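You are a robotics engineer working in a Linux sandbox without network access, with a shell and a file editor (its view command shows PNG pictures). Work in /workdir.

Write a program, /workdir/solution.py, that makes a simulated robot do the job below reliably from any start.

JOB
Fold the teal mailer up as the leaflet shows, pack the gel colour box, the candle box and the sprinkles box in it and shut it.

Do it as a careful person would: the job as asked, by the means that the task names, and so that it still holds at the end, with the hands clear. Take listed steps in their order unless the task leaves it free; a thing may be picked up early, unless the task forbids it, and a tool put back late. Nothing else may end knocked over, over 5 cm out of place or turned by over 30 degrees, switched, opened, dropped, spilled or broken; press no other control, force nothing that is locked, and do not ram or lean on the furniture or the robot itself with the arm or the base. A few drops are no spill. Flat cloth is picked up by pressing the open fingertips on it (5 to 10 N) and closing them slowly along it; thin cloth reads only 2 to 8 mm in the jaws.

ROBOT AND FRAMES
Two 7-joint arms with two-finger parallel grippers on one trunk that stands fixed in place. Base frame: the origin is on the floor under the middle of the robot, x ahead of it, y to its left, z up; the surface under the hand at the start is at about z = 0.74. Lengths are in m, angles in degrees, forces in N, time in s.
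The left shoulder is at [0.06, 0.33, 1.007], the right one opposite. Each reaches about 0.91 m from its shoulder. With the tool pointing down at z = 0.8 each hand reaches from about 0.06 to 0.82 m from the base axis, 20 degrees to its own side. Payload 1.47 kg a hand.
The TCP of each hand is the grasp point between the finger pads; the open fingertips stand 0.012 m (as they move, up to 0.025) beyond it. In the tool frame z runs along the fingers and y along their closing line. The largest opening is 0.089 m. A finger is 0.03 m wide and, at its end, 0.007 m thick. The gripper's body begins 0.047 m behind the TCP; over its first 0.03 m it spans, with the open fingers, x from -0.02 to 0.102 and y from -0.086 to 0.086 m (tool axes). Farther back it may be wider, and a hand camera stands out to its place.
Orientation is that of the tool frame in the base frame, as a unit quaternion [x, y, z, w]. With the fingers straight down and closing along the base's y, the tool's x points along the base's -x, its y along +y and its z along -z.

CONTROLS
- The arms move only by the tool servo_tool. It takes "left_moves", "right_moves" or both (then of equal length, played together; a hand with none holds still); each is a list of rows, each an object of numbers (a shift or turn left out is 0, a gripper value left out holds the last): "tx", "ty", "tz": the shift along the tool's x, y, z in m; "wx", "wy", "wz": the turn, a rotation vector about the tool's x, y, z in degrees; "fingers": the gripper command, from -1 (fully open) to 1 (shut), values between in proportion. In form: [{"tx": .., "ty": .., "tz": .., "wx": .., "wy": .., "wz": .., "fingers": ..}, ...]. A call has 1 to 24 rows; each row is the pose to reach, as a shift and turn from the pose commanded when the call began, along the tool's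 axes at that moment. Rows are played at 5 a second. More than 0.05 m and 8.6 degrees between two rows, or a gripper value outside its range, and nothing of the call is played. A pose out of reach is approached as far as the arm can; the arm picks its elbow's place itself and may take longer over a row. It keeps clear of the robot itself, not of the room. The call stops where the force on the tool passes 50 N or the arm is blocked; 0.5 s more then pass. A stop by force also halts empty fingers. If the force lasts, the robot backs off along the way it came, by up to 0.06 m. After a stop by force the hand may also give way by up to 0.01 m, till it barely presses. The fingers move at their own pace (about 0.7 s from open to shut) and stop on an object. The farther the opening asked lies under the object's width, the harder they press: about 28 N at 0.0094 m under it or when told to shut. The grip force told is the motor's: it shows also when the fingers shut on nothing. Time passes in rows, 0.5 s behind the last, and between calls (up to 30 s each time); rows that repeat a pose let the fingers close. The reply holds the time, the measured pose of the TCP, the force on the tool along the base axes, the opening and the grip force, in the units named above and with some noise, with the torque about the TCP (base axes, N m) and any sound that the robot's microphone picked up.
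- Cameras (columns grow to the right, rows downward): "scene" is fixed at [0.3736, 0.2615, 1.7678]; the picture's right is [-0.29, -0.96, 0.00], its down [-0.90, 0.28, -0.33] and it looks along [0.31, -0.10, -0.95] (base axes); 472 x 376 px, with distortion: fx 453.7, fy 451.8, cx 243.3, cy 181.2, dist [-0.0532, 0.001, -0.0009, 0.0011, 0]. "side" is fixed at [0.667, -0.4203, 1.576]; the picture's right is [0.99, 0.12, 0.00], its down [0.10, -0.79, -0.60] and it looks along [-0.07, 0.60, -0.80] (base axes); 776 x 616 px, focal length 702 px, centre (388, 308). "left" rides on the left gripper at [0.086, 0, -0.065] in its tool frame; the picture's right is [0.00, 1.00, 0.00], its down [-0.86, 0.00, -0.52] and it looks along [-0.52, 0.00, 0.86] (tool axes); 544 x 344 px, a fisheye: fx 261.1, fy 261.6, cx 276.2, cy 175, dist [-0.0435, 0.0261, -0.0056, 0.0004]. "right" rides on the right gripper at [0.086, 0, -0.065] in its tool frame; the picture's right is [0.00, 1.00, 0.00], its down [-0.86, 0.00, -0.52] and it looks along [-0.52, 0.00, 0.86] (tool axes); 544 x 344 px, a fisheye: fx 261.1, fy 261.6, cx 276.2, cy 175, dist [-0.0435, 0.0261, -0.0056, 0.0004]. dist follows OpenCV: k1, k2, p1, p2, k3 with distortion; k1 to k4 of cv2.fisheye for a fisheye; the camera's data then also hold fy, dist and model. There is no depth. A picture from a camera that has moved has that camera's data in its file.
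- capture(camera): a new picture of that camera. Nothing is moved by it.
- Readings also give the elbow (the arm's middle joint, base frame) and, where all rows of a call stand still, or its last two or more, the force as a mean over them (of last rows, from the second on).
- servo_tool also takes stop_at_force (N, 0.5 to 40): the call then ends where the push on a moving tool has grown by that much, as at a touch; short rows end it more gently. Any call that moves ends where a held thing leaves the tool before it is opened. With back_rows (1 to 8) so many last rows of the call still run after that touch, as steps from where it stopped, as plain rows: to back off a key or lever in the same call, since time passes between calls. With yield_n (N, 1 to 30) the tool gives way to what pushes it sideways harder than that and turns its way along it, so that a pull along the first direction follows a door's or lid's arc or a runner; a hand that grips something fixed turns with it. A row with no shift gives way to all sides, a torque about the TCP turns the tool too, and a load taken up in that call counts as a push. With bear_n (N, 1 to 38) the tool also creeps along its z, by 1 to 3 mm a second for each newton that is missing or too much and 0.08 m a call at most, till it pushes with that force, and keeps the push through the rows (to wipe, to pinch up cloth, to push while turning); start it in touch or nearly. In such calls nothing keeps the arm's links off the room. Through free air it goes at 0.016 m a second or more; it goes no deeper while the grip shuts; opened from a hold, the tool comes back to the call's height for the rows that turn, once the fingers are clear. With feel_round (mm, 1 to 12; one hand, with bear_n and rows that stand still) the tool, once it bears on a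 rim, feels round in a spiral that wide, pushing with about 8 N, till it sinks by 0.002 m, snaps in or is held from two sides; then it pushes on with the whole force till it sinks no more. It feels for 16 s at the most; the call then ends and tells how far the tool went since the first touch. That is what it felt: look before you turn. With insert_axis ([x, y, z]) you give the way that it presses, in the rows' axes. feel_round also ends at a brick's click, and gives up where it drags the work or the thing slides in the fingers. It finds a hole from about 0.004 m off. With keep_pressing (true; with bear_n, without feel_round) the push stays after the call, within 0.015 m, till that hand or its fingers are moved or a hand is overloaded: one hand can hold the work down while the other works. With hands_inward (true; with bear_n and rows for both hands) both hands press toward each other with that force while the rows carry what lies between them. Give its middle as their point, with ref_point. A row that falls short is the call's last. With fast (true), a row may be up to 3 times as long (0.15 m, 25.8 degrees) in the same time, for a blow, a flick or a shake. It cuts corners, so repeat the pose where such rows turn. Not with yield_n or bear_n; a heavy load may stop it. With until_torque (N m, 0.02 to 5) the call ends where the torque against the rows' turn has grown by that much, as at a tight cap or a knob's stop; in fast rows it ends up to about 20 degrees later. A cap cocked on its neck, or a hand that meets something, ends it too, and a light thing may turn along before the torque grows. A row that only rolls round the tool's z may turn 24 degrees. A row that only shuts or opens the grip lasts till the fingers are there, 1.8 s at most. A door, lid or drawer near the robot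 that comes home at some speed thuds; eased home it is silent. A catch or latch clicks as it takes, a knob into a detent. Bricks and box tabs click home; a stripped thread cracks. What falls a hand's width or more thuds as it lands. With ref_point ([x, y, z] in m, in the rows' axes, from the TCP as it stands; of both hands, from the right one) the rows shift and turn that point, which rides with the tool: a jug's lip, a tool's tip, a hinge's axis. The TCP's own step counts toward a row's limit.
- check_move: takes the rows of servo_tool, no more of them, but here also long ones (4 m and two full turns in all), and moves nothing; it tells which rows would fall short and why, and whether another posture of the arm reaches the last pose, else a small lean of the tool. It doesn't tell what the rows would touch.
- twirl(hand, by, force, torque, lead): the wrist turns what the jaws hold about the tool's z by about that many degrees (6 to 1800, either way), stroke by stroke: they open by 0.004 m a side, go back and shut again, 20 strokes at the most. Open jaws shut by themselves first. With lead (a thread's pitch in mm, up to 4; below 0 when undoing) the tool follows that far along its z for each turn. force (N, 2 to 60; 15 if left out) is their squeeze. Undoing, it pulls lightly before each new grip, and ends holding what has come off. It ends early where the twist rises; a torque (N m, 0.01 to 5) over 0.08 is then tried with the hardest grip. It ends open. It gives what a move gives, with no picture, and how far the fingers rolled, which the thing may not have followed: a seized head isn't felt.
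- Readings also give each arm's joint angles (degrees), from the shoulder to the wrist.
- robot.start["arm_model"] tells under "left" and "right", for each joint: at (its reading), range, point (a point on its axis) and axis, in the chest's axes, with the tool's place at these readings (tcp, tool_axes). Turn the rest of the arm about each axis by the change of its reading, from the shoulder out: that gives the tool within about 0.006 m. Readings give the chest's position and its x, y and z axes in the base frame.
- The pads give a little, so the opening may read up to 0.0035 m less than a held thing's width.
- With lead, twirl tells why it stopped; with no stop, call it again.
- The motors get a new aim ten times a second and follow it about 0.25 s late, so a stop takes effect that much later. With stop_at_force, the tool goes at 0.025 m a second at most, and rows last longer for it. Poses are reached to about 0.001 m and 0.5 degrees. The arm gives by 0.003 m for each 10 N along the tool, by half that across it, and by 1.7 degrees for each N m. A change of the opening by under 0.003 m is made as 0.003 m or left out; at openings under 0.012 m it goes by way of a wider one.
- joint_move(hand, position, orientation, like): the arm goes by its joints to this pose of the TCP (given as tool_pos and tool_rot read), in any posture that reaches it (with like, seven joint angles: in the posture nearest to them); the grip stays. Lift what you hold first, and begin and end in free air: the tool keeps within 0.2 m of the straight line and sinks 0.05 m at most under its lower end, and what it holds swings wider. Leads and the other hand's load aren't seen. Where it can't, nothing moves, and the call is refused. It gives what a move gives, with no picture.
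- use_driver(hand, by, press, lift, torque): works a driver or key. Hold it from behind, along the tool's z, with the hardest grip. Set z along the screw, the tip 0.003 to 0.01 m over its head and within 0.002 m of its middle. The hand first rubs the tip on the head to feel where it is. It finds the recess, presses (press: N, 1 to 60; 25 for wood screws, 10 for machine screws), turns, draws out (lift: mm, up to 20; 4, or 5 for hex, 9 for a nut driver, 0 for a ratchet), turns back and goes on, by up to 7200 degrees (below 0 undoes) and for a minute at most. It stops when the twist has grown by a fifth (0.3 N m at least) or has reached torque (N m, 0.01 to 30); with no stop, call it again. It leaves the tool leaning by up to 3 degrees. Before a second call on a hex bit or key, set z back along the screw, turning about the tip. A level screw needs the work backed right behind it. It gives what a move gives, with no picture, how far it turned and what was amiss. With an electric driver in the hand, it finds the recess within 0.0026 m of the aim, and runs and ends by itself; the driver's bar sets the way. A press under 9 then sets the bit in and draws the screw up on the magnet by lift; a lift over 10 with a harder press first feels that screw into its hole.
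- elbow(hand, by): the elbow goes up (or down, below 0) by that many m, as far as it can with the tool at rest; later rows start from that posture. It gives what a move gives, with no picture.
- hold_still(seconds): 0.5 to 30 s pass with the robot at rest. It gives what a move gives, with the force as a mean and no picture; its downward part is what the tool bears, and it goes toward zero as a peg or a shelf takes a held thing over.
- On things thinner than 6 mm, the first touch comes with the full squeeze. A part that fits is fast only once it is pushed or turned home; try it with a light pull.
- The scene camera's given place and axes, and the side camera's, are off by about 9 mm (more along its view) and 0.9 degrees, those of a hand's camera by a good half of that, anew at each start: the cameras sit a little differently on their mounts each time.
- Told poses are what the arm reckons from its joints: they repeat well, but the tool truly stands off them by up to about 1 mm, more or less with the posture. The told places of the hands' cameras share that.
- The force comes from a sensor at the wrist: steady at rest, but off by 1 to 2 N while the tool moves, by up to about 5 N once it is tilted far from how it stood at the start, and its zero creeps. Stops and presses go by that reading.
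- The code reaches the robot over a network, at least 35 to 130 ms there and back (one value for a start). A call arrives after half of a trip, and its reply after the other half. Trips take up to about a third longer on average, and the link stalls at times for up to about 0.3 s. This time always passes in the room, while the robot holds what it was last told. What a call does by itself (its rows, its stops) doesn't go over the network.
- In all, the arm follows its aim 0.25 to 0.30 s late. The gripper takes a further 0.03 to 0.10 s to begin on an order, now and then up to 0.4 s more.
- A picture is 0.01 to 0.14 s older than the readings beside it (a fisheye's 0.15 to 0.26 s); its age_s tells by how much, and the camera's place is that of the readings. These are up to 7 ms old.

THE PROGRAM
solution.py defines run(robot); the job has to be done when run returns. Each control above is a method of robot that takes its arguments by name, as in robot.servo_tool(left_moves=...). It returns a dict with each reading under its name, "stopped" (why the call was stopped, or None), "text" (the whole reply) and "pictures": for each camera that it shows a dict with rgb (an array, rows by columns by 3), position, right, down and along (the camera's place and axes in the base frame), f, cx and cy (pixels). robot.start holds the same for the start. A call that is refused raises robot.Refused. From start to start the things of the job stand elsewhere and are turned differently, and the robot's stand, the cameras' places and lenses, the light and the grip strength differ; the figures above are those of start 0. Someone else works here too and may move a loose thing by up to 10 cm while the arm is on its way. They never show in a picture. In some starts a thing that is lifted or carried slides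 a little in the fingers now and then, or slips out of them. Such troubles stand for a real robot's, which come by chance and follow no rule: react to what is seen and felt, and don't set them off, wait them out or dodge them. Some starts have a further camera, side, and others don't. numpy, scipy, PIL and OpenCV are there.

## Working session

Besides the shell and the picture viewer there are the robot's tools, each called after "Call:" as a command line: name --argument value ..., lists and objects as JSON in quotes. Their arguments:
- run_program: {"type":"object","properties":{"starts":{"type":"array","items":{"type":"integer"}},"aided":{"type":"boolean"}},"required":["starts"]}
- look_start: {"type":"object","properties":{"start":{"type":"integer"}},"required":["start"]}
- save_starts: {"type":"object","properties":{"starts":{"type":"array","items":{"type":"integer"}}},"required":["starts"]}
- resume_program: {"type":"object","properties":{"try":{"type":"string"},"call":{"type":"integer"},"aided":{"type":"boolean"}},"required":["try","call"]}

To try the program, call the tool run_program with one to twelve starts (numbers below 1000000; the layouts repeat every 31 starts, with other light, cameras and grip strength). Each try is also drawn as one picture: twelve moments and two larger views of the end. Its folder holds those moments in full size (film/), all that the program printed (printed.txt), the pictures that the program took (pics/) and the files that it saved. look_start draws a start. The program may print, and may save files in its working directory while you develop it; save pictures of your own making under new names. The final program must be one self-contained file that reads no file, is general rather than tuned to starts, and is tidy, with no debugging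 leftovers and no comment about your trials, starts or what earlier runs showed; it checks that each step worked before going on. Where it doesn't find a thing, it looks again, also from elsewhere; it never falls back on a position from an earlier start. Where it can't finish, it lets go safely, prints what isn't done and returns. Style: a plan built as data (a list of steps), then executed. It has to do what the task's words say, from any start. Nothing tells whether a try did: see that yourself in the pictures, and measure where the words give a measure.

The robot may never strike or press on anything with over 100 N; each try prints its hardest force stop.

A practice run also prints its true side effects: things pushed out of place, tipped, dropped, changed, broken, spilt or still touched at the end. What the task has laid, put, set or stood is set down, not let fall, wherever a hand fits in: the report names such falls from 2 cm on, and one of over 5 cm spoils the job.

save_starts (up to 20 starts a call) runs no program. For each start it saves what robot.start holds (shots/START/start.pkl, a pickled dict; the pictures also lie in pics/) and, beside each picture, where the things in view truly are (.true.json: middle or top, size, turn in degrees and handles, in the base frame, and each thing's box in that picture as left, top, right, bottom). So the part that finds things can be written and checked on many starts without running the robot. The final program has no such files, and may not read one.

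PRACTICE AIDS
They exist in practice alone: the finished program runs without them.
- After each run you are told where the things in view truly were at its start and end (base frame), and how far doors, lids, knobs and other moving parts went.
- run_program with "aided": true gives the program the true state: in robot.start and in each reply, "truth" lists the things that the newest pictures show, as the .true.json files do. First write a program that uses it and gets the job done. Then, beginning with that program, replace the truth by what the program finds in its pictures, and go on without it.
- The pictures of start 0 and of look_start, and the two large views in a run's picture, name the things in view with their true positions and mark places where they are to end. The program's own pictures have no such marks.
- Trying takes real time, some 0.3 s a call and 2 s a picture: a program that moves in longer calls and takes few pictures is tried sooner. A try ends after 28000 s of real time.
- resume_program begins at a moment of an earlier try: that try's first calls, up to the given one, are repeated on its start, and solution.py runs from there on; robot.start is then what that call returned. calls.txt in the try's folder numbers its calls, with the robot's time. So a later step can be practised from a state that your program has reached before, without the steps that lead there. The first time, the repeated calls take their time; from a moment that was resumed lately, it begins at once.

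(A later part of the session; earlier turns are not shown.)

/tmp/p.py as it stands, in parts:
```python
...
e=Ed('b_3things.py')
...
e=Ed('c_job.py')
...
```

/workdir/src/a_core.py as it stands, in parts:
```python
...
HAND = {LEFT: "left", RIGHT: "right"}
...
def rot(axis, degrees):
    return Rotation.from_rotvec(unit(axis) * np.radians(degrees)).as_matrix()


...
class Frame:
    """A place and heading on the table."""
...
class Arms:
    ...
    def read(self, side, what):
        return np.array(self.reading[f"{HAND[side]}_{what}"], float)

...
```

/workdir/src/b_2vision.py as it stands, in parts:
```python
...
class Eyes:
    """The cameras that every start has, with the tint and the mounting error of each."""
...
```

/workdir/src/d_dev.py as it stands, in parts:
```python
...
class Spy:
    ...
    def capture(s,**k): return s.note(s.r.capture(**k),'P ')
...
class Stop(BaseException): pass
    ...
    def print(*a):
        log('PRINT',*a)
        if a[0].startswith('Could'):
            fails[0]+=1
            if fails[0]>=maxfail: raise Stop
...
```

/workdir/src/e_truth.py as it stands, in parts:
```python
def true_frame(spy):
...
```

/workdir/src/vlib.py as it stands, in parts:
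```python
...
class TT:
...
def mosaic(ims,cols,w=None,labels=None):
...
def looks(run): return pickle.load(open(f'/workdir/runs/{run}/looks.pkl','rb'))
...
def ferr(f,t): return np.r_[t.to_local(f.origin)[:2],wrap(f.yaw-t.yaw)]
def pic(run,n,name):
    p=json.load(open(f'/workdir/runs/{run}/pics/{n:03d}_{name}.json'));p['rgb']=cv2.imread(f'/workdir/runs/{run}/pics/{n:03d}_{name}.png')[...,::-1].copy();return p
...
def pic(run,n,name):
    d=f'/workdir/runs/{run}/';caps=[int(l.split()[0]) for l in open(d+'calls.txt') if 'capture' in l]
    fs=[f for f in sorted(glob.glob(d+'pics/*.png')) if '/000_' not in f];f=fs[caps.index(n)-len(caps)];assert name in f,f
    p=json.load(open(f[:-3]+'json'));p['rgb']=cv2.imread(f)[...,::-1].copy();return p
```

View /workdir/v/a.png

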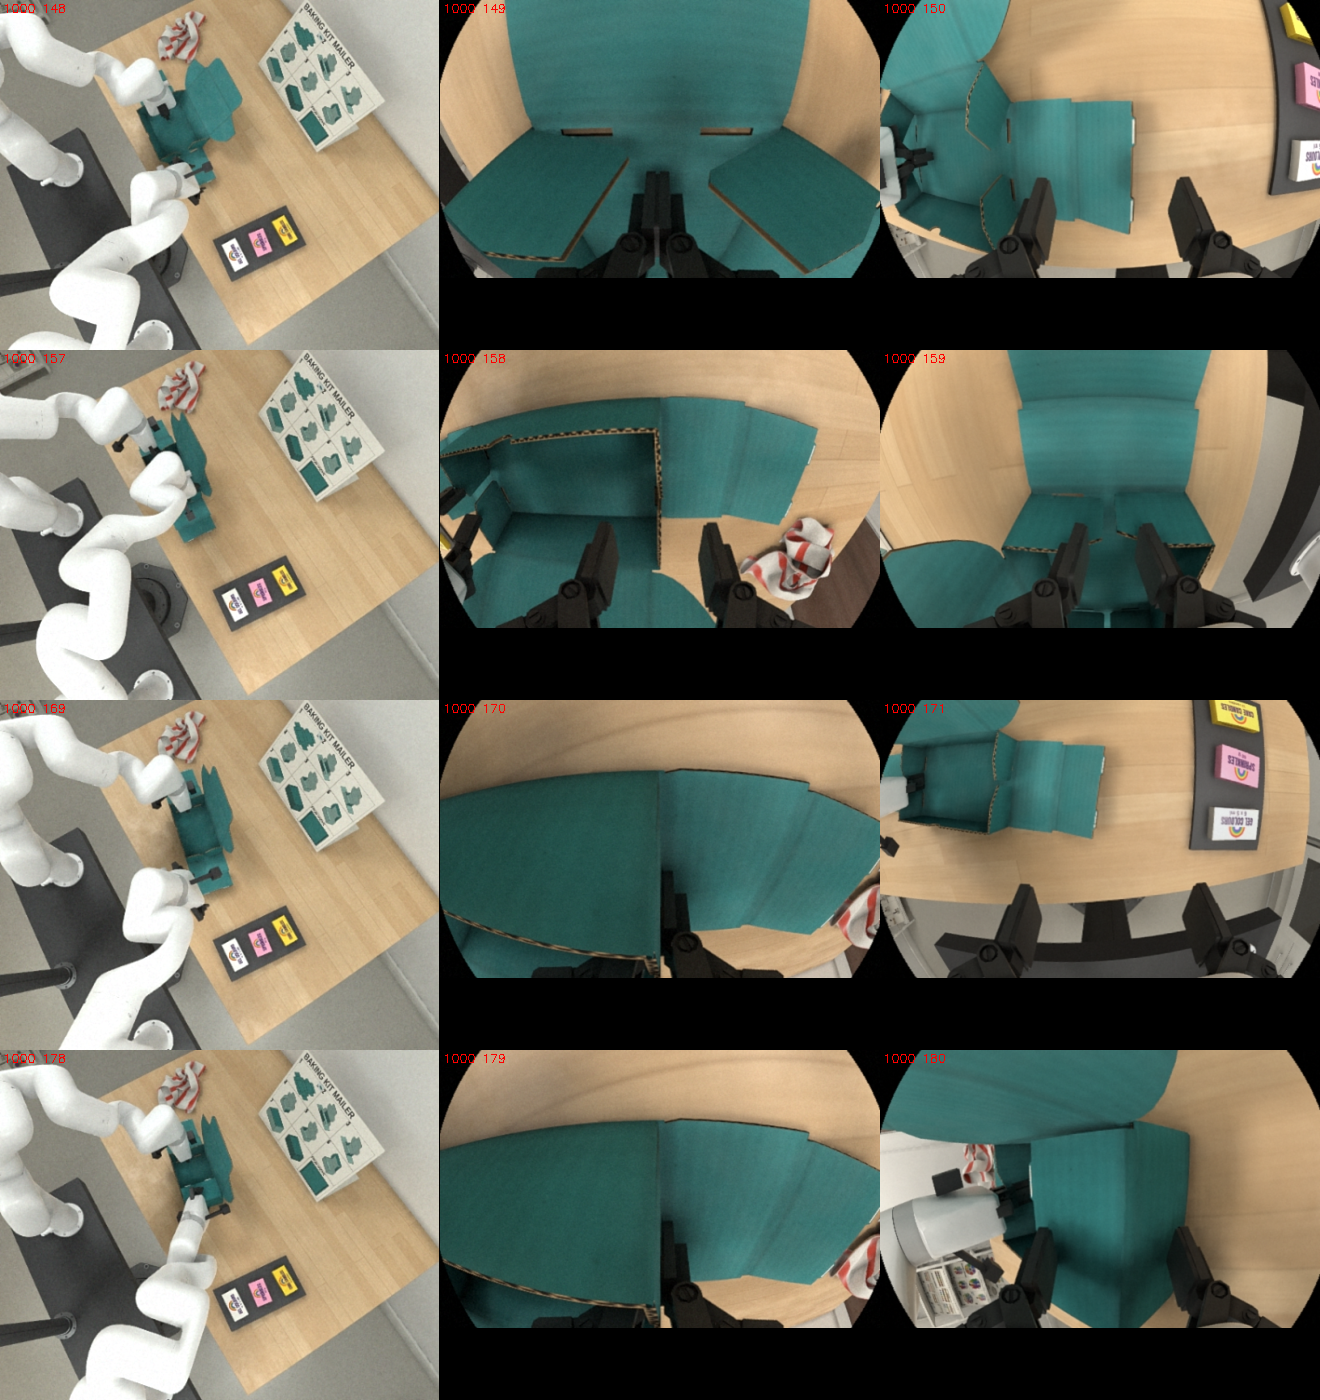

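Call:
run_program --starts '[1000,1003,1006,1007]' --aided true

```text
start 1000: the program ran to its end; ended at 343 s after 200 calls; force stops 0; side effects: prize box is still touched; prize box left front ear is still touched; prize box left back ear is still touched; prize box left side is still touched; picture: runs/054_start1000/film.png
truly, at the start (base frame, m): teal mailer middle [0.562, 0.147, 0.741], turned -19.0 degrees; gel colour box middle [0.422, -0.238, 0.757], turned 86.0 degrees; teal mailer inside top [0.564, 0.151, 0.743], turned -19.0 degrees; candle box middle [0.605, -0.258, 0.757], turned 87.0 degrees; sprinkles box middle [0.513, -0.248, 0.758], turned 80.0 degrees; teal mailer left outer wall middle [0.428, 0.194, 0.741], turned to 0.0 degrees (shut 90.0, open 0.0); teal mailer left wall top middle [0.392, 0.206, 0.741], turned to 0.0 degrees (shut 90.0, open 0.0); teal mailer left inner wall middle [0.358, 0.218, 0.741], turned to 0.0 degrees (shut 90.0, open 0.0); teal mailer left front ear middle [0.403, 0.097, 0.741], turned to -0.0 degrees (shut 90.0, open 0.0); teal mailer left back ear middle [0.467, 0.285, 0.741], turned to 0.0 degrees (shut 90.0, open 0.0); black slate board middle [0.513, -0.248, 0.744], turned 84.0 degrees; teal mailer front wall middle [0.53, 0.053, 0.741], turned to 0.0 degrees (shut 90.0, open 0.0); teal mailer back wall middle [0.595, 0.243, 0.741], turned to -0.0 degrees (shut 90.0, open 0.0); teal mailer left lid wing middle [0.512, 0.377, 0.741], turned to 0.0 degrees (shut 90.0, open 0.0); teal mailer lid middle [0.627, 0.336, 0.741], turned to 0.0 degrees (shut 90.0, open 0.0); teal mailer right outer wall middle [0.697, 0.101, 0.741], turned to 0.0 degrees (shut 90.0, open 0.0)
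truly, at the end (base frame, m): teal mailer middle [0.535, 0.212, 0.741], turned -103.0 degrees; gel colour box middle [0.422, -0.238, 0.757], turned 86.0 degrees; teal mailer inside top [0.539, 0.211, 0.743], turned -103.0 degrees; candle box middle [0.605, -0.258, 0.757], turned 87.0 degrees; sprinkles box middle [0.513, -0.248, 0.758], turned 80.0 degrees; teal mailer left front ear middle [0.523, 0.322, 0.775], turned to 90.5 degrees (shut 90.0, open 0.0); teal mailer left back ear middle [0.596, 0.305, 0.776], turned to 90.4 degrees (shut 90.0, open 0.0); teal mailer left outer wall middle [0.567, 0.351, 0.742], turned to 0.0 degrees (shut 90.0, open 0.0); teal mailer right wall top middle [0.511, 0.109, 0.81], turned to 86.0 degrees (shut 90.0, open 0.0); teal mailer right front ear middle [0.475, 0.118, 0.775], turned to 89.6 degrees (shut 90.0, open 0.0); teal mailer left wall top middle [0.576, 0.387, 0.742], turned to 0.6 degrees (shut 90.0, open 0.0); teal mailer right inner wall middle [0.512, 0.113, 0.776], turned to 93.4 degrees (shut 90.0, open 0.0); teal mailer right outer wall middle [0.51, 0.106, 0.776], turned to 89.6 degrees (shut 90.0, open 0.0); teal mailer right back ear middle [0.548, 0.101, 0.776], turned to 89.6 degrees (shut 90.0, open 0.0); teal mailer left inner wall middle [0.584, 0.421, 0.754], turned to 20.5 degrees (shut 90.0, open 0.0); teal mailer front wall middle [0.47, 0.227, 0.775], turned to 89.2 degrees (shut 90.0, open 0.0)
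truly, parts that move: teal mailer left outer wall turns from 90 (shut) to 0 (open) degrees: 0 at the start, 0 to 7.2 on the way, 0 at the end; teal mailer left wall top turns from 90 (shut) to 0 (open) degrees: 0 at the start, -2.8 to 13.3 on the way, 0.6 at the end; teal mailer left inner wall turns from 90 (shut) to 0 (open) degrees: 0 at the start, 0 to 76 on the way, 20.5 at the end; teal mailer left front ear turns from 90 (shut) to 0 (open) degrees: -0 at the start, -1.9 to 154.7 on the way, 90.5 at the end; teal mailer left back ear turns from 90 (shut) to 0 (open) degrees: 0 at the start, 0 to 158.5 on the way, 90.4 at the end; teal mailer front wall turns from 90 (shut) to 0 (open) degrees: 0 at the start, 0 to 135.1 on the way, 89.2 at the end; teal mailer back wall turns from 90 (shut) to 0 (open) degrees: -0 at the start, -1.6 to 125.9 on the way, 87.1 at the end; teal mailer left lid wing turns from 90 (shut) to 0 (open) degrees: 0 at the start, 0 to 0.1 on the way, 0 at the end

start 1003: the program ran to its end; ended at 339 s after 189 calls; force stops 0; side effects: prize box is still touched; prize box left front ear is still touched; prize box left back ear is still touched; prize box left side is still touched; picture: runs/054_start1003/film.png
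truly, at the start (base frame, m): teal mailer middle [0.522, 0.248, 0.741], turned -61.0 degrees; gel colour box middle [0.476, -0.267, 0.757], turned -175.0 degrees; teal mailer inside top [0.525, 0.25, 0.743], turned -61.0 degrees; candle box middle [0.466, -0.083, 0.757], turned -174.0 degrees; sprinkles box middle [0.471, -0.175, 0.758], turned 179.0 degrees; teal mailer front wall middle [0.434, 0.2, 0.741], turned to 0.0 degrees (shut 90.0, open 0.0); black slate board middle [0.471, -0.175, 0.744], turned -177.0 degrees; teal mailer left front ear middle [0.37, 0.318, 0.741], turned to -0.0 degrees (shut 90.0, open 0.0); teal mailer right front ear middle [0.5, 0.082, 0.741], turned to -0.0 degrees (shut 90.0, open 0.0); teal mailer left outer wall middle [0.453, 0.373, 0.741], turned to 0.0 degrees (shut 90.0, open 0.0); teal mailer right outer wall middle [0.591, 0.124, 0.741], turned to 0.0 degrees (shut 90.0, open 0.0); teal mailer back wall middle [0.61, 0.297, 0.741], turned to -0.0 degrees (shut 90.0, open 0.0); teal mailer left wall top middle [0.435, 0.406, 0.741], turned to 0.0 degrees (shut 90.0, open 0.0); teal mailer right wall top middle [0.609, 0.091, 0.741], turned to 0.0 degrees (shut 90.0, open 0.0); teal mailer left back ear middle [0.543, 0.414, 0.741], turned to 0.0 degrees (shut 90.0, open 0.0); teal mailer right back ear middle [0.674, 0.178, 0.741], turned to 0.0 degrees (shut 90.0, open 0.0)
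truly, at the end (base frame, m): teal mailer middle [0.532, 0.25, 0.741], turned -103.0 degrees; gel colour box middle [0.476, -0.267, 0.757], turned -175.0 degrees; teal mailer inside top [0.536, 0.249, 0.743], turned -103.0 degrees; candle box middle [0.466, -0.083, 0.757], turned -174.0 degrees; sprinkles box middle [0.471, -0.175, 0.758], turned 179.0 degrees; teal mailer left front ear middle [0.52, 0.36, 0.775], turned to 89.9 degrees (shut 90.0, open 0.0); teal mailer left back ear middle [0.594, 0.343, 0.777], turned to 89.9 degrees (shut 90.0, open 0.0); teal mailer left outer wall middle [0.564, 0.388, 0.741], turned to 0.0 degrees (shut 90.0, open 0.0); teal mailer right wall top middle [0.508, 0.147, 0.81], turned to 85.9 degrees (shut 90.0, open 0.0); teal mailer right front ear middle [0.472, 0.156, 0.775], turned to 89.6 degrees (shut 90.0, open 0.0); teal mailer left wall top middle [0.573, 0.425, 0.742], turned to 1.1 degrees (shut 90.0, open 0.0); teal mailer right inner wall middle [0.509, 0.151, 0.776], turned to 93.5 degrees (shut 90.0, open 0.0); teal mailer right outer wall middle [0.507, 0.144, 0.776], turned to 89.6 degrees (shut 90.0, open 0.0); teal mailer right back ear middle [0.547, 0.138, 0.777], turned to 89.6 degrees (shut 90.0, open 0.0); teal mailer left inner wall middle [0.581, 0.458, 0.754], turned to 20.0 degrees (shut 90.0, open 0.0); teal mailer front wall middle [0.467, 0.265, 0.775], turned to 89.4 degrees (shut 90.0, open 0.0)
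truly, parts that move: teal mailer front wall turns from 90 (shut) to 0 (open) degrees: 0 at the start, 0 to 134.7 on the way, 89.4 at the end; teal mailer left front ear turns from 90 (shut) to 0 (open) degrees: -0 at the start, -0.9 to 156.3 on the way, 89.9 at the end; teal mailer right front ear turns from 90 (shut) to 0 (open) degrees: -0 at the start, -0.9 to 160.9 on the way, 89.6 at the end; teal mailer left outer wall turns from 90 (shut) to 0 (open) degrees: 0 at the start, 0 to 7.6 on the way, 0 at the end; teal mailer right outer wall turns from 90 (shut) to 0 (open) degrees: 0 at the start, -0.5 to 90.4 on the way, 89.6 at the end; teal mailer back wall turns from 90 (shut) to 0 (open) degrees: -0 at the start, -1.6 to 123.2 on the way, 85 at the end; teal mailer left wall top turns from 90 (shut) to 0 (open) degrees: 0 at the start, -2.5 to 13.5 on the way, 1.1 at the end; teal mailer right wall top turns from 90 (shut) to 0 (open) degrees: 0 at the start, 0 to 86.3 on the way, 85.9 at the end

start 1006: the program ran to its end; ended at 336 s after 195 calls; force stops 0; side effects: prize box is still touched; prize box left front ear is still touched; prize box left back ear is still touched; prize box left side is still touched; picture: runs/054_start1006/film.png
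truly, at the start (base frame, m): teal mailer middle [0.506, 0.13, 0.741], turned -87.0 degrees; gel colour box middle [0.45, -0.386, 0.757], turned 148.0 degrees; teal mailer inside top [0.51, 0.13, 0.743], turned -87.0 degrees; candle box middle [0.552, -0.233, 0.757], turned 149.0 degrees; sprinkles box middle [0.501, -0.31, 0.758], turned 142.0 degrees; teal mailer front wall middle [0.406, 0.124, 0.741], turned to 0.0 degrees (shut 90.0, open 0.0); teal mailer right front ear middle [0.415, -0.011, 0.741], turned to -0.0 degrees (shut 90.0, open 0.0); teal mailer right outer wall middle [0.515, -0.012, 0.741], turned to 0.0 degrees (shut 90.0, open 0.0); black slate board middle [0.501, -0.31, 0.744], turned 146.0 degrees; teal mailer right wall top middle [0.517, -0.049, 0.741], turned to 0.0 degrees (shut 90.0, open 0.0); teal mailer right inner wall middle [0.519, -0.086, 0.741], turned to 0.0 degrees (shut 90.0, open 0.0); teal mailer back wall middle [0.607, 0.136, 0.741], turned to -0.0 degrees (shut 90.0, open 0.0); teal mailer right back ear middle [0.613, 0.001, 0.741], turned to 0.0 degrees (shut 90.0, open 0.0); teal mailer left front ear middle [0.399, 0.259, 0.741], turned to -0.0 degrees (shut 90.0, open 0.0); teal mailer left outer wall middle [0.498, 0.272, 0.741], turned to 0.0 degrees (shut 90.0, open 0.0); teal mailer left wall top middle [0.495, 0.31, 0.741], turned to 0.0 degrees (shut 90.0, open 0.0)
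truly, at the end (base frame, m): teal mailer middle [0.535, 0.199, 0.741], turned -103.0 degrees; gel colour box middle [0.45, -0.386, 0.757], turned 148.0 degrees; teal mailer inside top [0.539, 0.198, 0.743], turned -103.0 degrees; candle box middle [0.552, -0.233, 0.757], turned 149.0 degrees; sprinkles box middle [0.501, -0.31, 0.758], turned 142.0 degrees; teal mailer left front ear middle [0.521, 0.31, 0.776], turned to 90.3 degrees (shut 90.0, open 0.0); teal mailer left back ear middle [0.596, 0.293, 0.776], turned to 90.3 degrees (shut 90.0, open 0.0); teal mailer left outer wall middle [0.567, 0.338, 0.742], turned to 0.0 degrees (shut 90.0, open 0.0); teal mailer right wall top middle [0.512, 0.096, 0.81], turned to 86.0 degrees (shut 90.0, open 0.0); teal mailer right front ear middle [0.475, 0.105, 0.776], turned to 89.6 degrees (shut 90.0, open 0.0); teal mailer left wall top middle [0.575, 0.374, 0.742], turned to 3.2 degrees (shut 90.0, open 0.0); teal mailer right inner wall middle [0.513, 0.1, 0.776], turned to 93.3 degrees (shut 90.0, open 0.0); teal mailer right outer wall middle [0.511, 0.093, 0.776], turned to 89.6 degrees (shut 90.0, open 0.0); teal mailer right back ear middle [0.549, 0.088, 0.776], turned to 89.6 degrees (shut 90.0, open 0.0); teal mailer left inner wall middle [0.583, 0.408, 0.754], turned to 18.6 degrees (shut 90.0, open 0.0); teal mailer front wall middle [0.469, 0.214, 0.775], turned to 87.2 degrees (shut 90.0, open 0.0)
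truly, parts that move: teal mailer front wall turns from 90 (shut) to 0 (open) degrees: 0 at the start, 0 to 136.1 on the way, 87.2 at the end; teal mailer right front ear turns from 90 (shut) to 0 (open) degrees: -0 at the start, -3.1 to 159.1 on the way, 89.6 at the end; teal mailer right outer wall turns from 90 (shut) to 0 (open) degrees: 0 at the start, -0.6 to 90.4 on the way, 89.6 at the end; teal mailer right wall top turns from 90 (shut) to 0 (open) degrees: 0 at the start, -0.1 to 86.2 on the way, 86 at the end; teal mailer right inner wall turns from 90 (shut) to 0 (open) degrees: 0 at the start, 0 to 134.6 on the way, 93.3 at the end; teal mailer back wall turns from 90 (shut) to 0 (open) degrees: -0 at the start, -1.6 to 126.5 on the way, 86 at the end; teal mailer right back ear turns from 90 (shut) to 0 (open) degrees: 0 at the start, -4.3 to 156.5 on the way, 89.6 at the end; teal mailer left front ear turns from 90 (shut) to 0 (open) degrees: -0 at the start, -3.1 to 155.8 on the way, 90.3 at the end

start 1007: the program ran to its end; ended at 331 s after 191 calls; force stops 0; side effects: prize box is still touched; prize box left front ear is still touched; prize box left back ear is still touched; prize box left side is still touched; picture: runs/054_start1007/film.png
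truly, at the start (base frame, m): teal mailer middle [0.56, 0.254, 0.741], turned -84.0 degrees; gel colour box middle [0.509, -0.162, 0.757], turned 85.0 degrees; teal mailer inside top [0.564, 0.254, 0.743], turned -84.0 degrees; candle box middle [0.691, -0.184, 0.757], turned 86.0 degrees; sprinkles box middle [0.6, -0.173, 0.758], turned 79.0 degrees; teal mailer front wall middle [0.46, 0.244, 0.741], turned to 0.0 degrees (shut 90.0, open 0.0); teal mailer right front ear middle [0.475, 0.109, 0.741], turned to -0.0 degrees (shut 90.0, open 0.0); teal mailer right outer wall middle [0.575, 0.112, 0.741], turned to 0.0 degrees (shut 90.0, open 0.0); teal mailer right wall top middle [0.578, 0.075, 0.741], turned to 0.0 degrees (shut 90.0, open 0.0); teal mailer left front ear middle [0.447, 0.378, 0.741], turned to -0.0 degrees (shut 90.0, open 0.0); teal mailer right inner wall middle [0.582, 0.038, 0.741], turned to 0.0 degrees (shut 90.0, open 0.0); black slate board middle [0.6, -0.173, 0.744], turned 83.0 degrees; teal mailer back wall middle [0.66, 0.264, 0.741], turned to -0.0 degrees (shut 90.0, open 0.0); teal mailer right back ear middle [0.673, 0.13, 0.741], turned to 0.0 degrees (shut 90.0, open 0.0); teal mailer left outer wall middle [0.545, 0.396, 0.741], turned to 0.0 degrees (shut 90.0, open 0.0); teal mailer left wall top middle [0.541, 0.433, 0.741], turned to 0.0 degrees (shut 90.0, open 0.0)
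truly, at the end (base frame, m): teal mailer middle [0.534, 0.213, 0.741], turned -103.0 degrees; gel colour box middle [0.509, -0.162, 0.757], turned 85.0 degrees; teal mailer inside top [0.538, 0.212, 0.743], turned -103.0 degrees; candle box middle [0.691, -0.184, 0.757], turned 86.0 degrees; sprinkles box middle [0.6, -0.173, 0.758], turned 79.0 degrees; teal mailer left front ear middle [0.523, 0.323, 0.774], turned to 90.6 degrees (shut 90.0, open 0.0); teal mailer left back ear middle [0.595, 0.306, 0.776], turned to 90.7 degrees (shut 90.0, open 0.0); teal mailer left outer wall middle [0.566, 0.351, 0.741], turned to 0.0 degrees (shut 90.0, open 0.0); teal mailer right wall top middle [0.51, 0.11, 0.81], turned to 85.5 degrees (shut 90.0, open 0.0); teal mailer right front ear middle [0.475, 0.118, 0.774], turned to 89.6 degrees (shut 90.0, open 0.0); teal mailer left wall top middle [0.575, 0.388, 0.742], turned to 6.6 degrees (shut 90.0, open 0.0); teal mailer right inner wall middle [0.511, 0.114, 0.777], turned to 93.9 degrees (shut 90.0, open 0.0); teal mailer right outer wall middle [0.509, 0.107, 0.776], turned to 89.6 degrees (shut 90.0, open 0.0); teal mailer right back ear middle [0.547, 0.102, 0.776], turned to 89.6 degrees (shut 90.0, open 0.0); teal mailer left inner wall middle [0.583, 0.421, 0.755], turned to 14.9 degrees (shut 90.0, open 0.0); teal mailer front wall middle [0.47, 0.228, 0.775], turned to 91.1 degrees (shut 90.0, open 0.0)
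truly, parts that move: teal mailer front wall turns from 90 (shut) to 0 (open) degrees: 0 at the start, 0 to 135.2 on the way, 91.1 at the end; teal mailer right front ear turns from 90 (shut) to 0 (open) degrees: -0 at the start, -1.8 to 156.9 on the way, 89.6 at the end; teal mailer right outer wall turns from 90 (shut) to 0 (open) degrees: 0 at the start, -0.6 to 90.4 on the way, 89.6 at the end; teal mailer right wall top turns from 90 (shut) to 0 (open) degrees: 0 at the start, 0 to 86.2 on the way, 85.5 at the end; teal mailer left front ear turns from 90 (shut) to 0 (open) degrees: -0 at the start, -1.8 to 157.1 on the way, 90.6 at the end; teal mailer right inner wall turns from 90 (shut) to 0 (open) degrees: 0 at the start, 0 to 135.7 on the way, 93.9 at the end; teal mailer back wall turns from 90 (shut) to 0 (open) degrees: -0 at the start, -1.7 to 124.3 on the way, 86.7 at the end; teal mailer right back ear turns from 90 (shut) to 0 (open) degrees: 0 at the start, 0 to 157.5 on the way, 89.6 at the end
```

```bash
cd /workdir/src; for s in 1003 1006; do echo $s; awk '{printf "%s:%s%s ", $1,int($2), ($4=="servo_tool"?"":substr($4,1,1)); if (NF>4) {printf "[%s]", $0}}' ../runs/053_start$s/calls.txt | tr ' ' '\n' | grep -E 'c$|j$|h$|\[' | awk -F: '{if ($1!=p+1 || $2!~/c/) printf "%s ", $0; p=$1}'; echo; done; sed -n '/== 5.1/,$p' ../runs/054_start1000/log.txt | cut -c1-170 | grep -v -E 'turn_hand|bear_down|approach' | tail -36
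cat > ../solution.py <<'E'
import numpy as np
def run(robot):
    r=robot.start
    print({k:v for k,v in r.items() if k.endswith(('force','width','angles'))},r['stopped'])
    T={}
    for c in ('scene','left','right'):
        for t in robot.capture(camera=c)['truth']: T[t['name']]=t
    print(' '.join('%s=%.0f'%(''.join(w[0] for w in t['name'].split()[2:]),t['now']) for t in T.values() if 'now' in t),T['teal mailer']['tilt'])
E
```

```text
1003
1:2j 2:4j 6:8j 7:13j 11:16j 12:18j 16:27j 19:34c 24:38c 32:47c 38:55c 42:58c 59:89c 63:93c 70:130h 73:134c 79:140c 85:146c 91:183h 93:185c 97:192j 100:199c 105:208h 107:211c 112:220h 114:222c 119:227c 126:242h 128:244c 133:254h 135:257c 140:262c 149:271c 158:287j 161:291j 169:303j 172:308j 180:319j 
1006
1:1j 2:3j 6:8j 7:12j 11:15j 12:17j 16:27j 18:32c 23:36c 34:50c 41:58c 45:62c 62:93c 66:97c 72:133h 75:138c 81:144c 86:148c 92:185h 94:187c 98:194j 101:200c 106:210h 108:212c 113:221h 115:223c 120:228c 127:243h 129:246c 134:256h 136:259c 141:263c 150:273c 157:289j 159:291c 166:301j 170:306c 179:319c 199:354j 201:358j 203:361j 206:366j 208:368c 212:373j 214:377j 216:381c 226:398j 228:400c 235:410j 238:415c 247:428c 292:501j 294:506j 296:509j 299:514j 301:516c 305:522j 307:526j 309:530c 318:547j 320:549c 327:560j 331:566c 340:578c 384:647j 386:650j 
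#162 t289 pull_walls_up:10 m466,259,741/-93/0 fw=88 lbe=89 lfe=89 rbe=89 rfe=90 L 0,0,1 R 0,0,0
#165 t296 slide:3 m535,211,741/-103/0 fw=89 L 0,0,2 R 0,0,0
== 5.3 raise_side 1 #166 t297 | 
look #169 raise_side ag 0.99 0.3s err -2.0,-0.0,0.1
#170 t300 raise_side:8   L -1,1,17 R 0,0,0
#171 t302 raise_side:8 m535,212,741/-103/0 riw=66 row=6 rwt=12 L -1,0,19 R 7,-1,2
#172 t304 raise_side:8  riw=70 row=38 rwt=13 L -1,0,17 R 5,0,3
#173 t305 raise_side:8  riw=44 row=75 rwt=6 L -2,1,16 R 1,0,0
#174 t307 raise_side:8  rbe=90 riw=55 row=90 rwt=9 L -1,-1,18 R 1,-1,2
#175 t309 raise_side:9  riw=70 rwt=12 L -2,1,16 R 0,0,2
look #178 raise_side ag 0.98 0.6s err -2.3,-0.1,0.0 ou+=90(90)
== 5.4 roll_side 1 #178 t309 | 
#179 t312 roll_side:11  riw=134 rwt=11 L -1,0,17 R 2,1,4
#180 t314 press:1  riw=131 rwt=35 L -1,0,16 R 0,0,8
#181 t315 press:2  riw=124 rwt=51 L -1,1,18 R 7,-3,14
#182 t317 press:3  riw=122 rwt=56 L -2,1,18 R 8,-1,14
#183 t319 press_harder:3  riw=120 rwt=60 L -1,1,18 R -3,2,12
#184 t320 press_harder:3  riw=119 L -1,1,18 R -3,4,25
#185 t322 press_harder:3  rwt=61 L -2,2,15 R 0,1,34
#186 t323 press_harder:3  riw=118 rwt=62 L -2,1,16 R -2,2,36
#187 t324 press_harder:3  riw=116 rwt=64 L -2,1,16 R -2,2,40
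#188 t325 press_harder:3  riw=113 rwt=67 L -2,1,16 R -2,1,40
#189 t326 press_harder:3  riw=108 rwt=72 L -2,1,16 R -1,1,41
#190 t328 press_harder:3  riw=102 rwt=78 L -2,2,16 R -1,0,41
#191 t331 press:1  riw=91 rwt=89 L -1,0,16 R 3,-1,1 heard: click, click
#192 t332 press:2  riw=92 L -1,0,16 R 8,-3,9
#193 t333 press:3  riw=95 rwt=86 L -1,0,18 R 8,-1,12
#194 t335 press_harder:3  rwt=85 L -1,0,17 R -3,3,11
#195 t337 press_harder:3   L -1,0,16 R -3,3,24
#196 t338 press_harder:3   L -1,0,18 R -5,4,30
#197 t339 press_harder:3  riw=94 rwt=86 L -1,0,17 R -2,1,36
#198 t340 press_harder:3  rwt=87 L -1,1,16 R -1,2,40
== 5.5 let_go 1 #198 t340 | 
#199 t343 let_go:2  riw=93 rwt=86 L -1,2,14 R 0,0,0
PRINT The mailer is folded, packed and shut.
== end bw=87 fw=89 lbe=90 lfe=90 liw=20 l=-12 rbe=90 rfe=90 riw=93 row=90 rwt=86
```

Call:
resume_program --try "053_start1000" --call 184 --aided true

```text
start 1000: the program ran to its end; ended at 318 s after 3 calls; force stops 0; side effects: prize box is still touched; prize box left front ear is still touched; prize box left back ear is still touched; prize box right side is still touched; prize box right inner is still touched; prize box left side is still touched; picture: runs/055_start1000/film.png
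truly, at the start (base frame, m): teal mailer middle [0.562, 0.147, 0.741], turned -19.0 degrees; gel colour box middle [0.422, -0.238, 0.757], turned 86.0 degrees; teal mailer inside top [0.564, 0.151, 0.743], turned -19.0 degrees; candle box middle [0.605, -0.258, 0.757], turned 87.0 degrees; sprinkles box middle [0.513, -0.248, 0.758], turned 80.0 degrees; teal mailer left outer wall middle [0.428, 0.194, 0.741], turned to 0.0 degrees (shut 90.0, open 0.0); teal mailer left wall top middle [0.392, 0.206, 0.741], turned to 0.0 degrees (shut 90.0, open 0.0); teal mailer left inner wall middle [0.358, 0.218, 0.741], turned to 0.0 degrees (shut 90.0, open 0.0); teal mailer left front ear middle [0.403, 0.097, 0.741], turned to -0.0 degrees (shut 90.0, open 0.0); teal mailer left back ear middle [0.467, 0.285, 0.741], turned to 0.0 degrees (shut 90.0, open 0.0); black slate board middle [0.513, -0.248, 0.744], turned 84.0 degrees; teal mailer front wall middle [0.53, 0.053, 0.741], turned to 0.0 degrees (shut 90.0, open 0.0); teal mailer back wall middle [0.595, 0.243, 0.741], turned to -0.0 degrees (shut 90.0, open 0.0); teal mailer left lid wing middle [0.512, 0.377, 0.741], turned to 0.0 degrees (shut 90.0, open 0.0); teal mailer lid middle [0.627, 0.336, 0.741], turned to 0.0 degrees (shut 90.0, open 0.0); teal mailer right outer wall middle [0.697, 0.101, 0.741], turned to 0.0 degrees (shut 90.0, open 0.0)
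truly, at the end (base frame, m): teal mailer middle [0.535, 0.209, 0.741], turned -103.0 degrees; gel colour box middle [0.422, -0.238, 0.757], turned 86.0 degrees; teal mailer inside top [0.539, 0.208, 0.743], turned -103.0 degrees; candle box middle [0.605, -0.258, 0.757], turned 87.0 degrees; sprinkles box middle [0.513, -0.248, 0.758], turned 80.0 degrees; teal mailer right inner wall middle [0.513, 0.112, 0.781], turned to 126.5 degrees (shut 90.0, open 0.0); teal mailer right outer wall middle [0.511, 0.104, 0.776], turned to 90.5 degrees (shut 90.0, open 0.0); teal mailer right wall top middle [0.512, 0.107, 0.812], turned to 47.6 degrees (shut 90.0, open 0.0); teal mailer right front ear middle [0.477, 0.115, 0.773], turned to 90.2 degrees (shut 90.0, open 0.0); teal mailer left front ear middle [0.523, 0.319, 0.773], turned to 89.8 degrees (shut 90.0, open 0.0); teal mailer left back ear middle [0.594, 0.303, 0.775], turned to 89.9 degrees (shut 90.0, open 0.0); teal mailer left outer wall middle [0.566, 0.348, 0.741], turned to 0.0 degrees (shut 90.0, open 0.0); teal mailer right back ear middle [0.548, 0.099, 0.775], turned to 90.2 degrees (shut 90.0, open 0.0); teal mailer left wall top middle [0.575, 0.385, 0.742], turned to 0.9 degrees (shut 90.0, open 0.0); teal mailer left inner wall middle [0.582, 0.418, 0.753], turned to 19.5 degrees (shut 90.0, open 0.0); teal mailer front wall middle [0.471, 0.224, 0.775], turned to 91.3 degrees (shut 90.0, open 0.0)
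truly, parts that move: teal mailer left outer wall turns from 90 (shut) to 0 (open) degrees: 0 at the start, 0 to 7.4 on the way, 0 at the end; teal mailer left wall top turns from 90 (shut) to 0 (open) degrees: 0 at the start, -2.6 to 13.9 on the way, 0.9 at the end; teal mailer left inner wall turns from 90 (shut) to 0 (open) degrees: 0 at the start, 0 to 75.3 on the way, 19.5 at the end; teal mailer left front ear turns from 90 (shut) to 0 (open) degrees: -0 at the start, -0.9 to 155.1 on the way, 89.8 at the end; teal mailer left back ear turns from 90 (shut) to 0 (open) degrees: 0 at the start, -0.9 to 158.1 on the way, 89.9 at the end; teal mailer front wall turns from 90 (shut) to 0 (open) degrees: 0 at the start, 0 to 134.6 on the way, 91.3 at the end; teal mailer back wall turns from 90 (shut) to 0 (open) degrees: -0 at the start, -1.6 to 124.6 on the way, 89.5 at the end; teal mailer left lid wing turns from 90 (shut) to 0 (open) degrees: 0 at the start, 0 to 0.1 on the way, 0 at the end
{'left_force': [0.9, -1.7, 19.6], 'left_grip_width': 0.0031, 'left_grasp_force': 25.4, 'left_joint angles': [-0.1, 20.4, 1.9, 130.7, 2.6, 20.0, 166.2], 'right_force': [-7.1, -5.9, 13.7], 'right_grip_width': 0.0136, 'right_grasp_force': 14.5, 'right_joint angles': [64.4, 38.1, -17.8, 99.2, -11.9, 35.7, 73.2]} None
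riw=127 row=90 rwt=47 rfe=90 lfe=90 lbe=90 low=0 rbe=90 lwt=1 liw=20 fw=91 0
```

```bash
cd /workdir/src; cat > /tmp/rs.py <<'E'
exec(open('/workdir/src/vlib.py').read())
rows=[]
for d in sum([sorted(glob.glob(f'/workdir/runs/{n}_*')) for n in sys.argv[1:]],[]):
    D=pickle.load(open(d+'/data.pkl','rb'));S,_=pickle.load(open(d+'/states.pkl','rb'));L=pickle.load(open(d+'/looks.pkl','rb'))
    for s,nx in zip(S,S[1:]+[dict(n=9999)]):
        if s['who']!='roll_side': continue
        side=1 if s['stage']==5 else -1;h=HAND[side]
        l=[l for l in L if l['n']<=s['n']][-1];e=ferr(Frame(*s['frame']),true_frame(TT(l['T'])))
        seq=[];c=[x for x in D if s['n']<x[0]<=nx['n']];top=0
        for n,who,r,aim in c:
            T={t['name']:t for t in r['truth']};top=T.get(f'teal mailer {h} wall top',{}).get('now',top)
            seq.append('%.0f%s'%(top,'*'*r['text'].count('click')))
        r=c[2][2];F=rot(Z,s['frame'][2]).T@r[h+'_force']
        rows.append((side,float(seq[2].strip('*')),'%s %s ex%.1f ey%.1f g%.0f w%.1f Fx%.0f | %s'%(d[-10:].split('start')[1],h[0],e[0]*side,e[1],r[h+'_grasp_force'],r[h+'_grip_width']*1000,F[0]*side,' '.join(seq[1:]))))
for r in sorted(rows): print(r[2])
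E
python3 /tmp/rs.py 051 054; sed -n 1,56p b_1model.py | grep -n -i -E "top|inner|outer|ear|HALF"
```

```text
169 l ex0.0 ey0.8 g8 w11.6 Fx-0 | 38 52 57 60 78 82** 86 89
73 l ex-1.0 ey-0.3 g13 w11.0 Fx-2 | 41 52 59 60 61 74 81** 86
65 l ex-0.5 ey0.3 g12 w10.8 Fx2 | 43 53 59 60 75 83** 87 90 92
70 l ex-0.8 ey1.0 g8 w10.9 Fx-0 | 42 54 59 60 61 61 64 70 80**
71 l ex-1.0 ey0.2 g13 w10.5 Fx2 | 40 54 60 60 61 80** 81 86
61 l ex-0.5 ey-0.1 g8 w10.4 Fx-2 | 40 55 60 61 80** 81 88 89
63 l ex-0.4 ey-1.7 g11 w9.9 Fx-1 | 41 55 60 60 61 80** 82 86 87
72 l ex-0.3 ey-0.9 g9 w10.3 Fx2 | 41 55 59 60 74 81** 86 87
81 l ex-0.0 ey-1.4 g11 w10.0 Fx-2 | 42 55 60 60 62 78 81** 86 87
60 l ex0.2 ey-2.1 g7 w9.9 Fx0 | 41 56 60 60 61 81** 86 90
67 l ex-0.7 ey0.2 g8 w9.9 Fx1 | 42 56 59 60 78 81** 86 88
59 l ex-0.7 ey0.2 g9 w9.2 Fx0 | 41 58 60 60 61 62 73 81** 83
72 r ex-0.5 ey-0.6 g10 w16.7 Fx-1 | 12 40 54 59 61 69 81** 83 86
60 r ex1.0 ey-0.1 g8 w16.5 Fx-5 | 12 43 55 59 59 61 63 67 71 78 80**
61 r ex0.8 ey0.0 g11 w12.8 Fx4 | 39 49 57 60 66 81** 85 86
169 r ex0.2 ey0.4 g11 w12.4 Fx2 | 39 50 59 61 80 81** 86 87
73 r ex0.3 ey0.5 g14 w12.2 Fx3 | 40 50 59 60 65 81** 85 86
1000 r ex-2.3 ey-0.1 g12 w12.1 Fx7 | 35 51 56 60 60 61 62 64 67 72 78 89** 89 86 85 85 85 86 87
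1003 r ex0.6 ey1.8 g10 w11.5 Fx1 | 41 52 58 61 69 81** 83 86
70 r ex0.5 ey0.1 g10 w11.7 Fx2 | 43 52 60 61 80 82** 86 87
65 r ex0.7 ey0.5 g10 w11.3 Fx3 | 39 53 59 60 66 81** 84 85
1006 r ex0.1 ey0.6 g7 w11.2 Fx1 | 39 54 58 61 67 81** 84 86
63 r ex0.2 ey-3.1 g8 w11.3 Fx4 | 40 54 57 60 68 81** 85
81 r ex0.1 ey0.4 g9 w10.8 Fx3 | 38 54 58 60 70 81** 84 85
59 r ex-0.4 ey0.2 g11 w10.8 Fx6 | 40 55 59 61 69 80** 85 86
1007 r ex0.8 ey1.3 g7 w10.0 Fx0 | 40 56 60 61 68 70 78 86**
67 r ex-0.2 ey-0.0 g8 w10.5 Fx2 | 40 56 59 61 71 82** 85 86
71 r ex0.5 ey0.3 g7 w9.9 Fx2 | 42 57 59 61 70 81** 85 86
7:HALF_LENGTH, HALF_DEPTH, HEIGHT = 108.3, 66.5, 68.3
12:def mirrored(half, axis):
13:    """An outline made of `half` and its mirror image, with coordinate `axis` turned round."""
14:    half = np.array(half, float)
15:    return np.r_[half, (half * np.where(np.arange(2) == axis, -1, 1))[::-1]]
29:    ear = np.array([(105, 132.7), (141.5, 130.5), (166.5, 117), (166.5, 74.5), (163, 70.3), (105, 70.3)])
33:            panels["ear", side, end] = Panel(("wall", end), side * X, 105, ear * [side, end])
36:        for name, (x0, y0), (x1, y1) in (("outer", (108.3, 68.5), (176.2, 68.5)), ("top", (176.2, 64.5), (183.1, 64.5)),
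37:                                         ("inner", (183.1, 64.5), (249.7, 61.5))):
```

Call:
resume_program --try "053_start1000" --call 192 --aided true

```text
start 1000: the program ran to its end; ended at 330 s after 3 calls; force stops 0; side effects: prize box is still touched; prize box left front ear is still touched; prize box left back ear is still touched; prize box right side is still touched; prize box right roll is still touched; prize box right inner is still touched; picture: runs/056_start1000/film.png
truly, at the start (base frame, m): teal mailer middle [0.562, 0.147, 0.741], turned -19.0 degrees; gel colour box middle [0.422, -0.238, 0.757], turned 86.0 degrees; teal mailer inside top [0.564, 0.151, 0.743], turned -19.0 degrees; candle box middle [0.605, -0.258, 0.757], turned 87.0 degrees; sprinkles box middle [0.513, -0.248, 0.758], turned 80.0 degrees; teal mailer left outer wall middle [0.428, 0.194, 0.741], turned to 0.0 degrees (shut 90.0, open 0.0); teal mailer left wall top middle [0.392, 0.206, 0.741], turned to 0.0 degrees (shut 90.0, open 0.0); teal mailer left inner wall middle [0.358, 0.218, 0.741], turned to 0.0 degrees (shut 90.0, open 0.0); teal mailer left front ear middle [0.403, 0.097, 0.741], turned to -0.0 degrees (shut 90.0, open 0.0); teal mailer left back ear middle [0.467, 0.285, 0.741], turned to 0.0 degrees (shut 90.0, open 0.0); black slate board middle [0.513, -0.248, 0.744], turned 84.0 degrees; teal mailer front wall middle [0.53, 0.053, 0.741], turned to 0.0 degrees (shut 90.0, open 0.0); teal mailer back wall middle [0.595, 0.243, 0.741], turned to -0.0 degrees (shut 90.0, open 0.0); teal mailer left lid wing middle [0.512, 0.377, 0.741], turned to 0.0 degrees (shut 90.0, open 0.0); teal mailer lid middle [0.627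, 0.336, 0.741], turned to 0.0 degrees (shut 90.0, open 0.0); teal mailer right outer wall middle [0.697, 0.101, 0.741], turned to 0.0 degrees (shut 90.0, open 0.0)
truly, at the end (base frame, m): teal mailer middle [0.535, 0.209, 0.741], turned -103.0 degrees; gel colour box middle [0.422, -0.238, 0.757], turned 86.0 degrees; teal mailer inside top [0.539, 0.208, 0.743], turned -103.0 degrees; candle box middle [0.605, -0.258, 0.757], turned 87.0 degrees; sprinkles box middle [0.513, -0.248, 0.758], turned 80.0 degrees; teal mailer right outer wall middle [0.511, 0.104, 0.776], turned to 89.8 degrees (shut 90.0, open 0.0); teal mailer right inner wall middle [0.513, 0.11, 0.778], turned to 108.0 degrees (shut 90.0, open 0.0); teal mailer left front ear middle [0.523, 0.32, 0.774], turned to 89.8 degrees (shut 90.0, open 0.0); teal mailer right wall top middle [0.512, 0.107, 0.811], turned to 71.2 degrees (shut 90.0, open 0.0); teal mailer left back ear middle [0.594, 0.304, 0.775], turned to 89.8 degrees (shut 90.0, open 0.0); teal mailer right back ear middle [0.548, 0.099, 0.775], turned to 89.6 degrees (shut 90.0, open 0.0); teal mailer left outer wall middle [0.566, 0.348, 0.742], turned to 0.0 degrees (shut 90.0, open 0.0); teal mailer left wall top middle [0.575, 0.385, 0.742], turned to 0.9 degrees (shut 90.0, open 0.0); teal mailer left inner wall middle [0.582, 0.419, 0.753], turned to 19.5 degrees (shut 90.0, open 0.0); teal mailer front wall middle [0.471, 0.224, 0.775], turned to 91.2 degrees (shut 90.0, open 0.0); teal mailer back wall middle [0.6, 0.195, 0.776], turned to 89.2 degrees (shut 90.0, open 0.0)
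truly, parts that move: teal mailer left outer wall turns from 90 (shut) to 0 (open) degrees: 0 at the start, 0 to 0 on the way, 0 at the end; teal mailer left wall top turns from 90 (shut) to 0 (open) degrees: 0 at the start, 0 to 0.9 on the way, 0.9 at the end; teal mailer left inner wall turns from 90 (shut) to 0 (open) degrees: 0 at the start, 0 to 19.5 on the way, 19.5 at the end; teal mailer left front ear turns from 90 (shut) to 0 (open) degrees: -0 at the start, -0 to 89.8 on the way, 89.8 at the end; teal mailer left back ear turns from 90 (shut) to 0 (open) degrees: 0 at the start, 0 to 89.9 on the way, 89.8 at the end; teal mailer front wall turns from 90 (shut) to 0 (open) degrees: 0 at the start, 0 to 91.4 on the way, 91.2 at the end; teal mailer back wall turns from 90 (shut) to 0 (open) degrees: -0 at the start, -0 to 89.3 on the way, 89.2 at the end; teal mailer left lid wing turns from 90 (shut) to 0 (open) degrees: 0 at the start, 0 to 0 on the way, 0 at the end
{'left_force': [2.2, -1.6, 18.3], 'left_mean force': [0.7, -1.48, 20.03], 'left_grip_width': 0.0031, 'left_grasp_force': 24.6, 'left_joint angles': [-0.2, 20.4, 1.9, 130.8, 2.7, 19.8, 166.2], 'right_force': [-0.5, -0.9, 42.9], 'right_mean force': [-0.04, -0.5, 42.34], 'right_grip_width': 0.0105, 'right_grasp_force': 6.2, 'right_joint angles': [63.1, 39.4, -17.0, 100.9, -11.4, 31.3, 73.0]} None
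row=90 riw=108 lfe=90 rwt=71 lbe=90 low=0 lwt=1 liw=20 fw=91 bw=89 llw=0 rbe=90 0
```

```bash
cd /workdir/src; python3 - <<'E'
exec(open('vlib.py').read())
ims=[];lab=[]
for f in sorted(glob.glob('/workdir/runs/056_start1000/pics/*.png'))[-3:]: ims.append(cv2.imread(f)[...,::-1]);lab.append(f[-14:])
for run,ns in (('053_start1003',(149,)),('053_start1006',(179,))):
    for n in ns:
        for i,c in enumerate(Eyes.CAMERAS): ims.append(pic(run,n+i,c)['rgb']);lab.append(f'{run[-4:]} {n+i}')
mosaic(ims,3,440,lab)
E
sed -n 179,199p ../runs/053_start1006/calls.txt | awk '{printf "%s:%s ",$1,$2}'; echo;  sed -n 63,76p ../runs/053_start1003/calls.txt | awk '{printf "%s:%s ",$1,$2}';echo; sed -n 149,158p ../runs/053_start1003/calls.txt | awk '{printf "%s:%s ",$1,$2}'
```

```text
179:319.1 180:319.2 181:319.2 182:321.8 183:323.1 184:324.3 185:325.7 186:327.3 187:329.0 188:330.4 189:331.8 190:333.4 191:335.9 192:338.3 193:340.9 194:341.7 195:344.3 196:345.1 197:348.4 198:350.5 199:354.8 
63:93.1 64:93.2 65:93.3 66:94.8 67:96.8 68:97.8 69:99.5 70:130.1 71:131.3 72:134.2 73:134.5 74:134.6 75:134.7 76:137.0 
149:271.8 150:271.9 151:271.9 152:276.4 153:277.2 154:278.7 155:279.6 156:282.4 157:284.7 158:287.3 
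```

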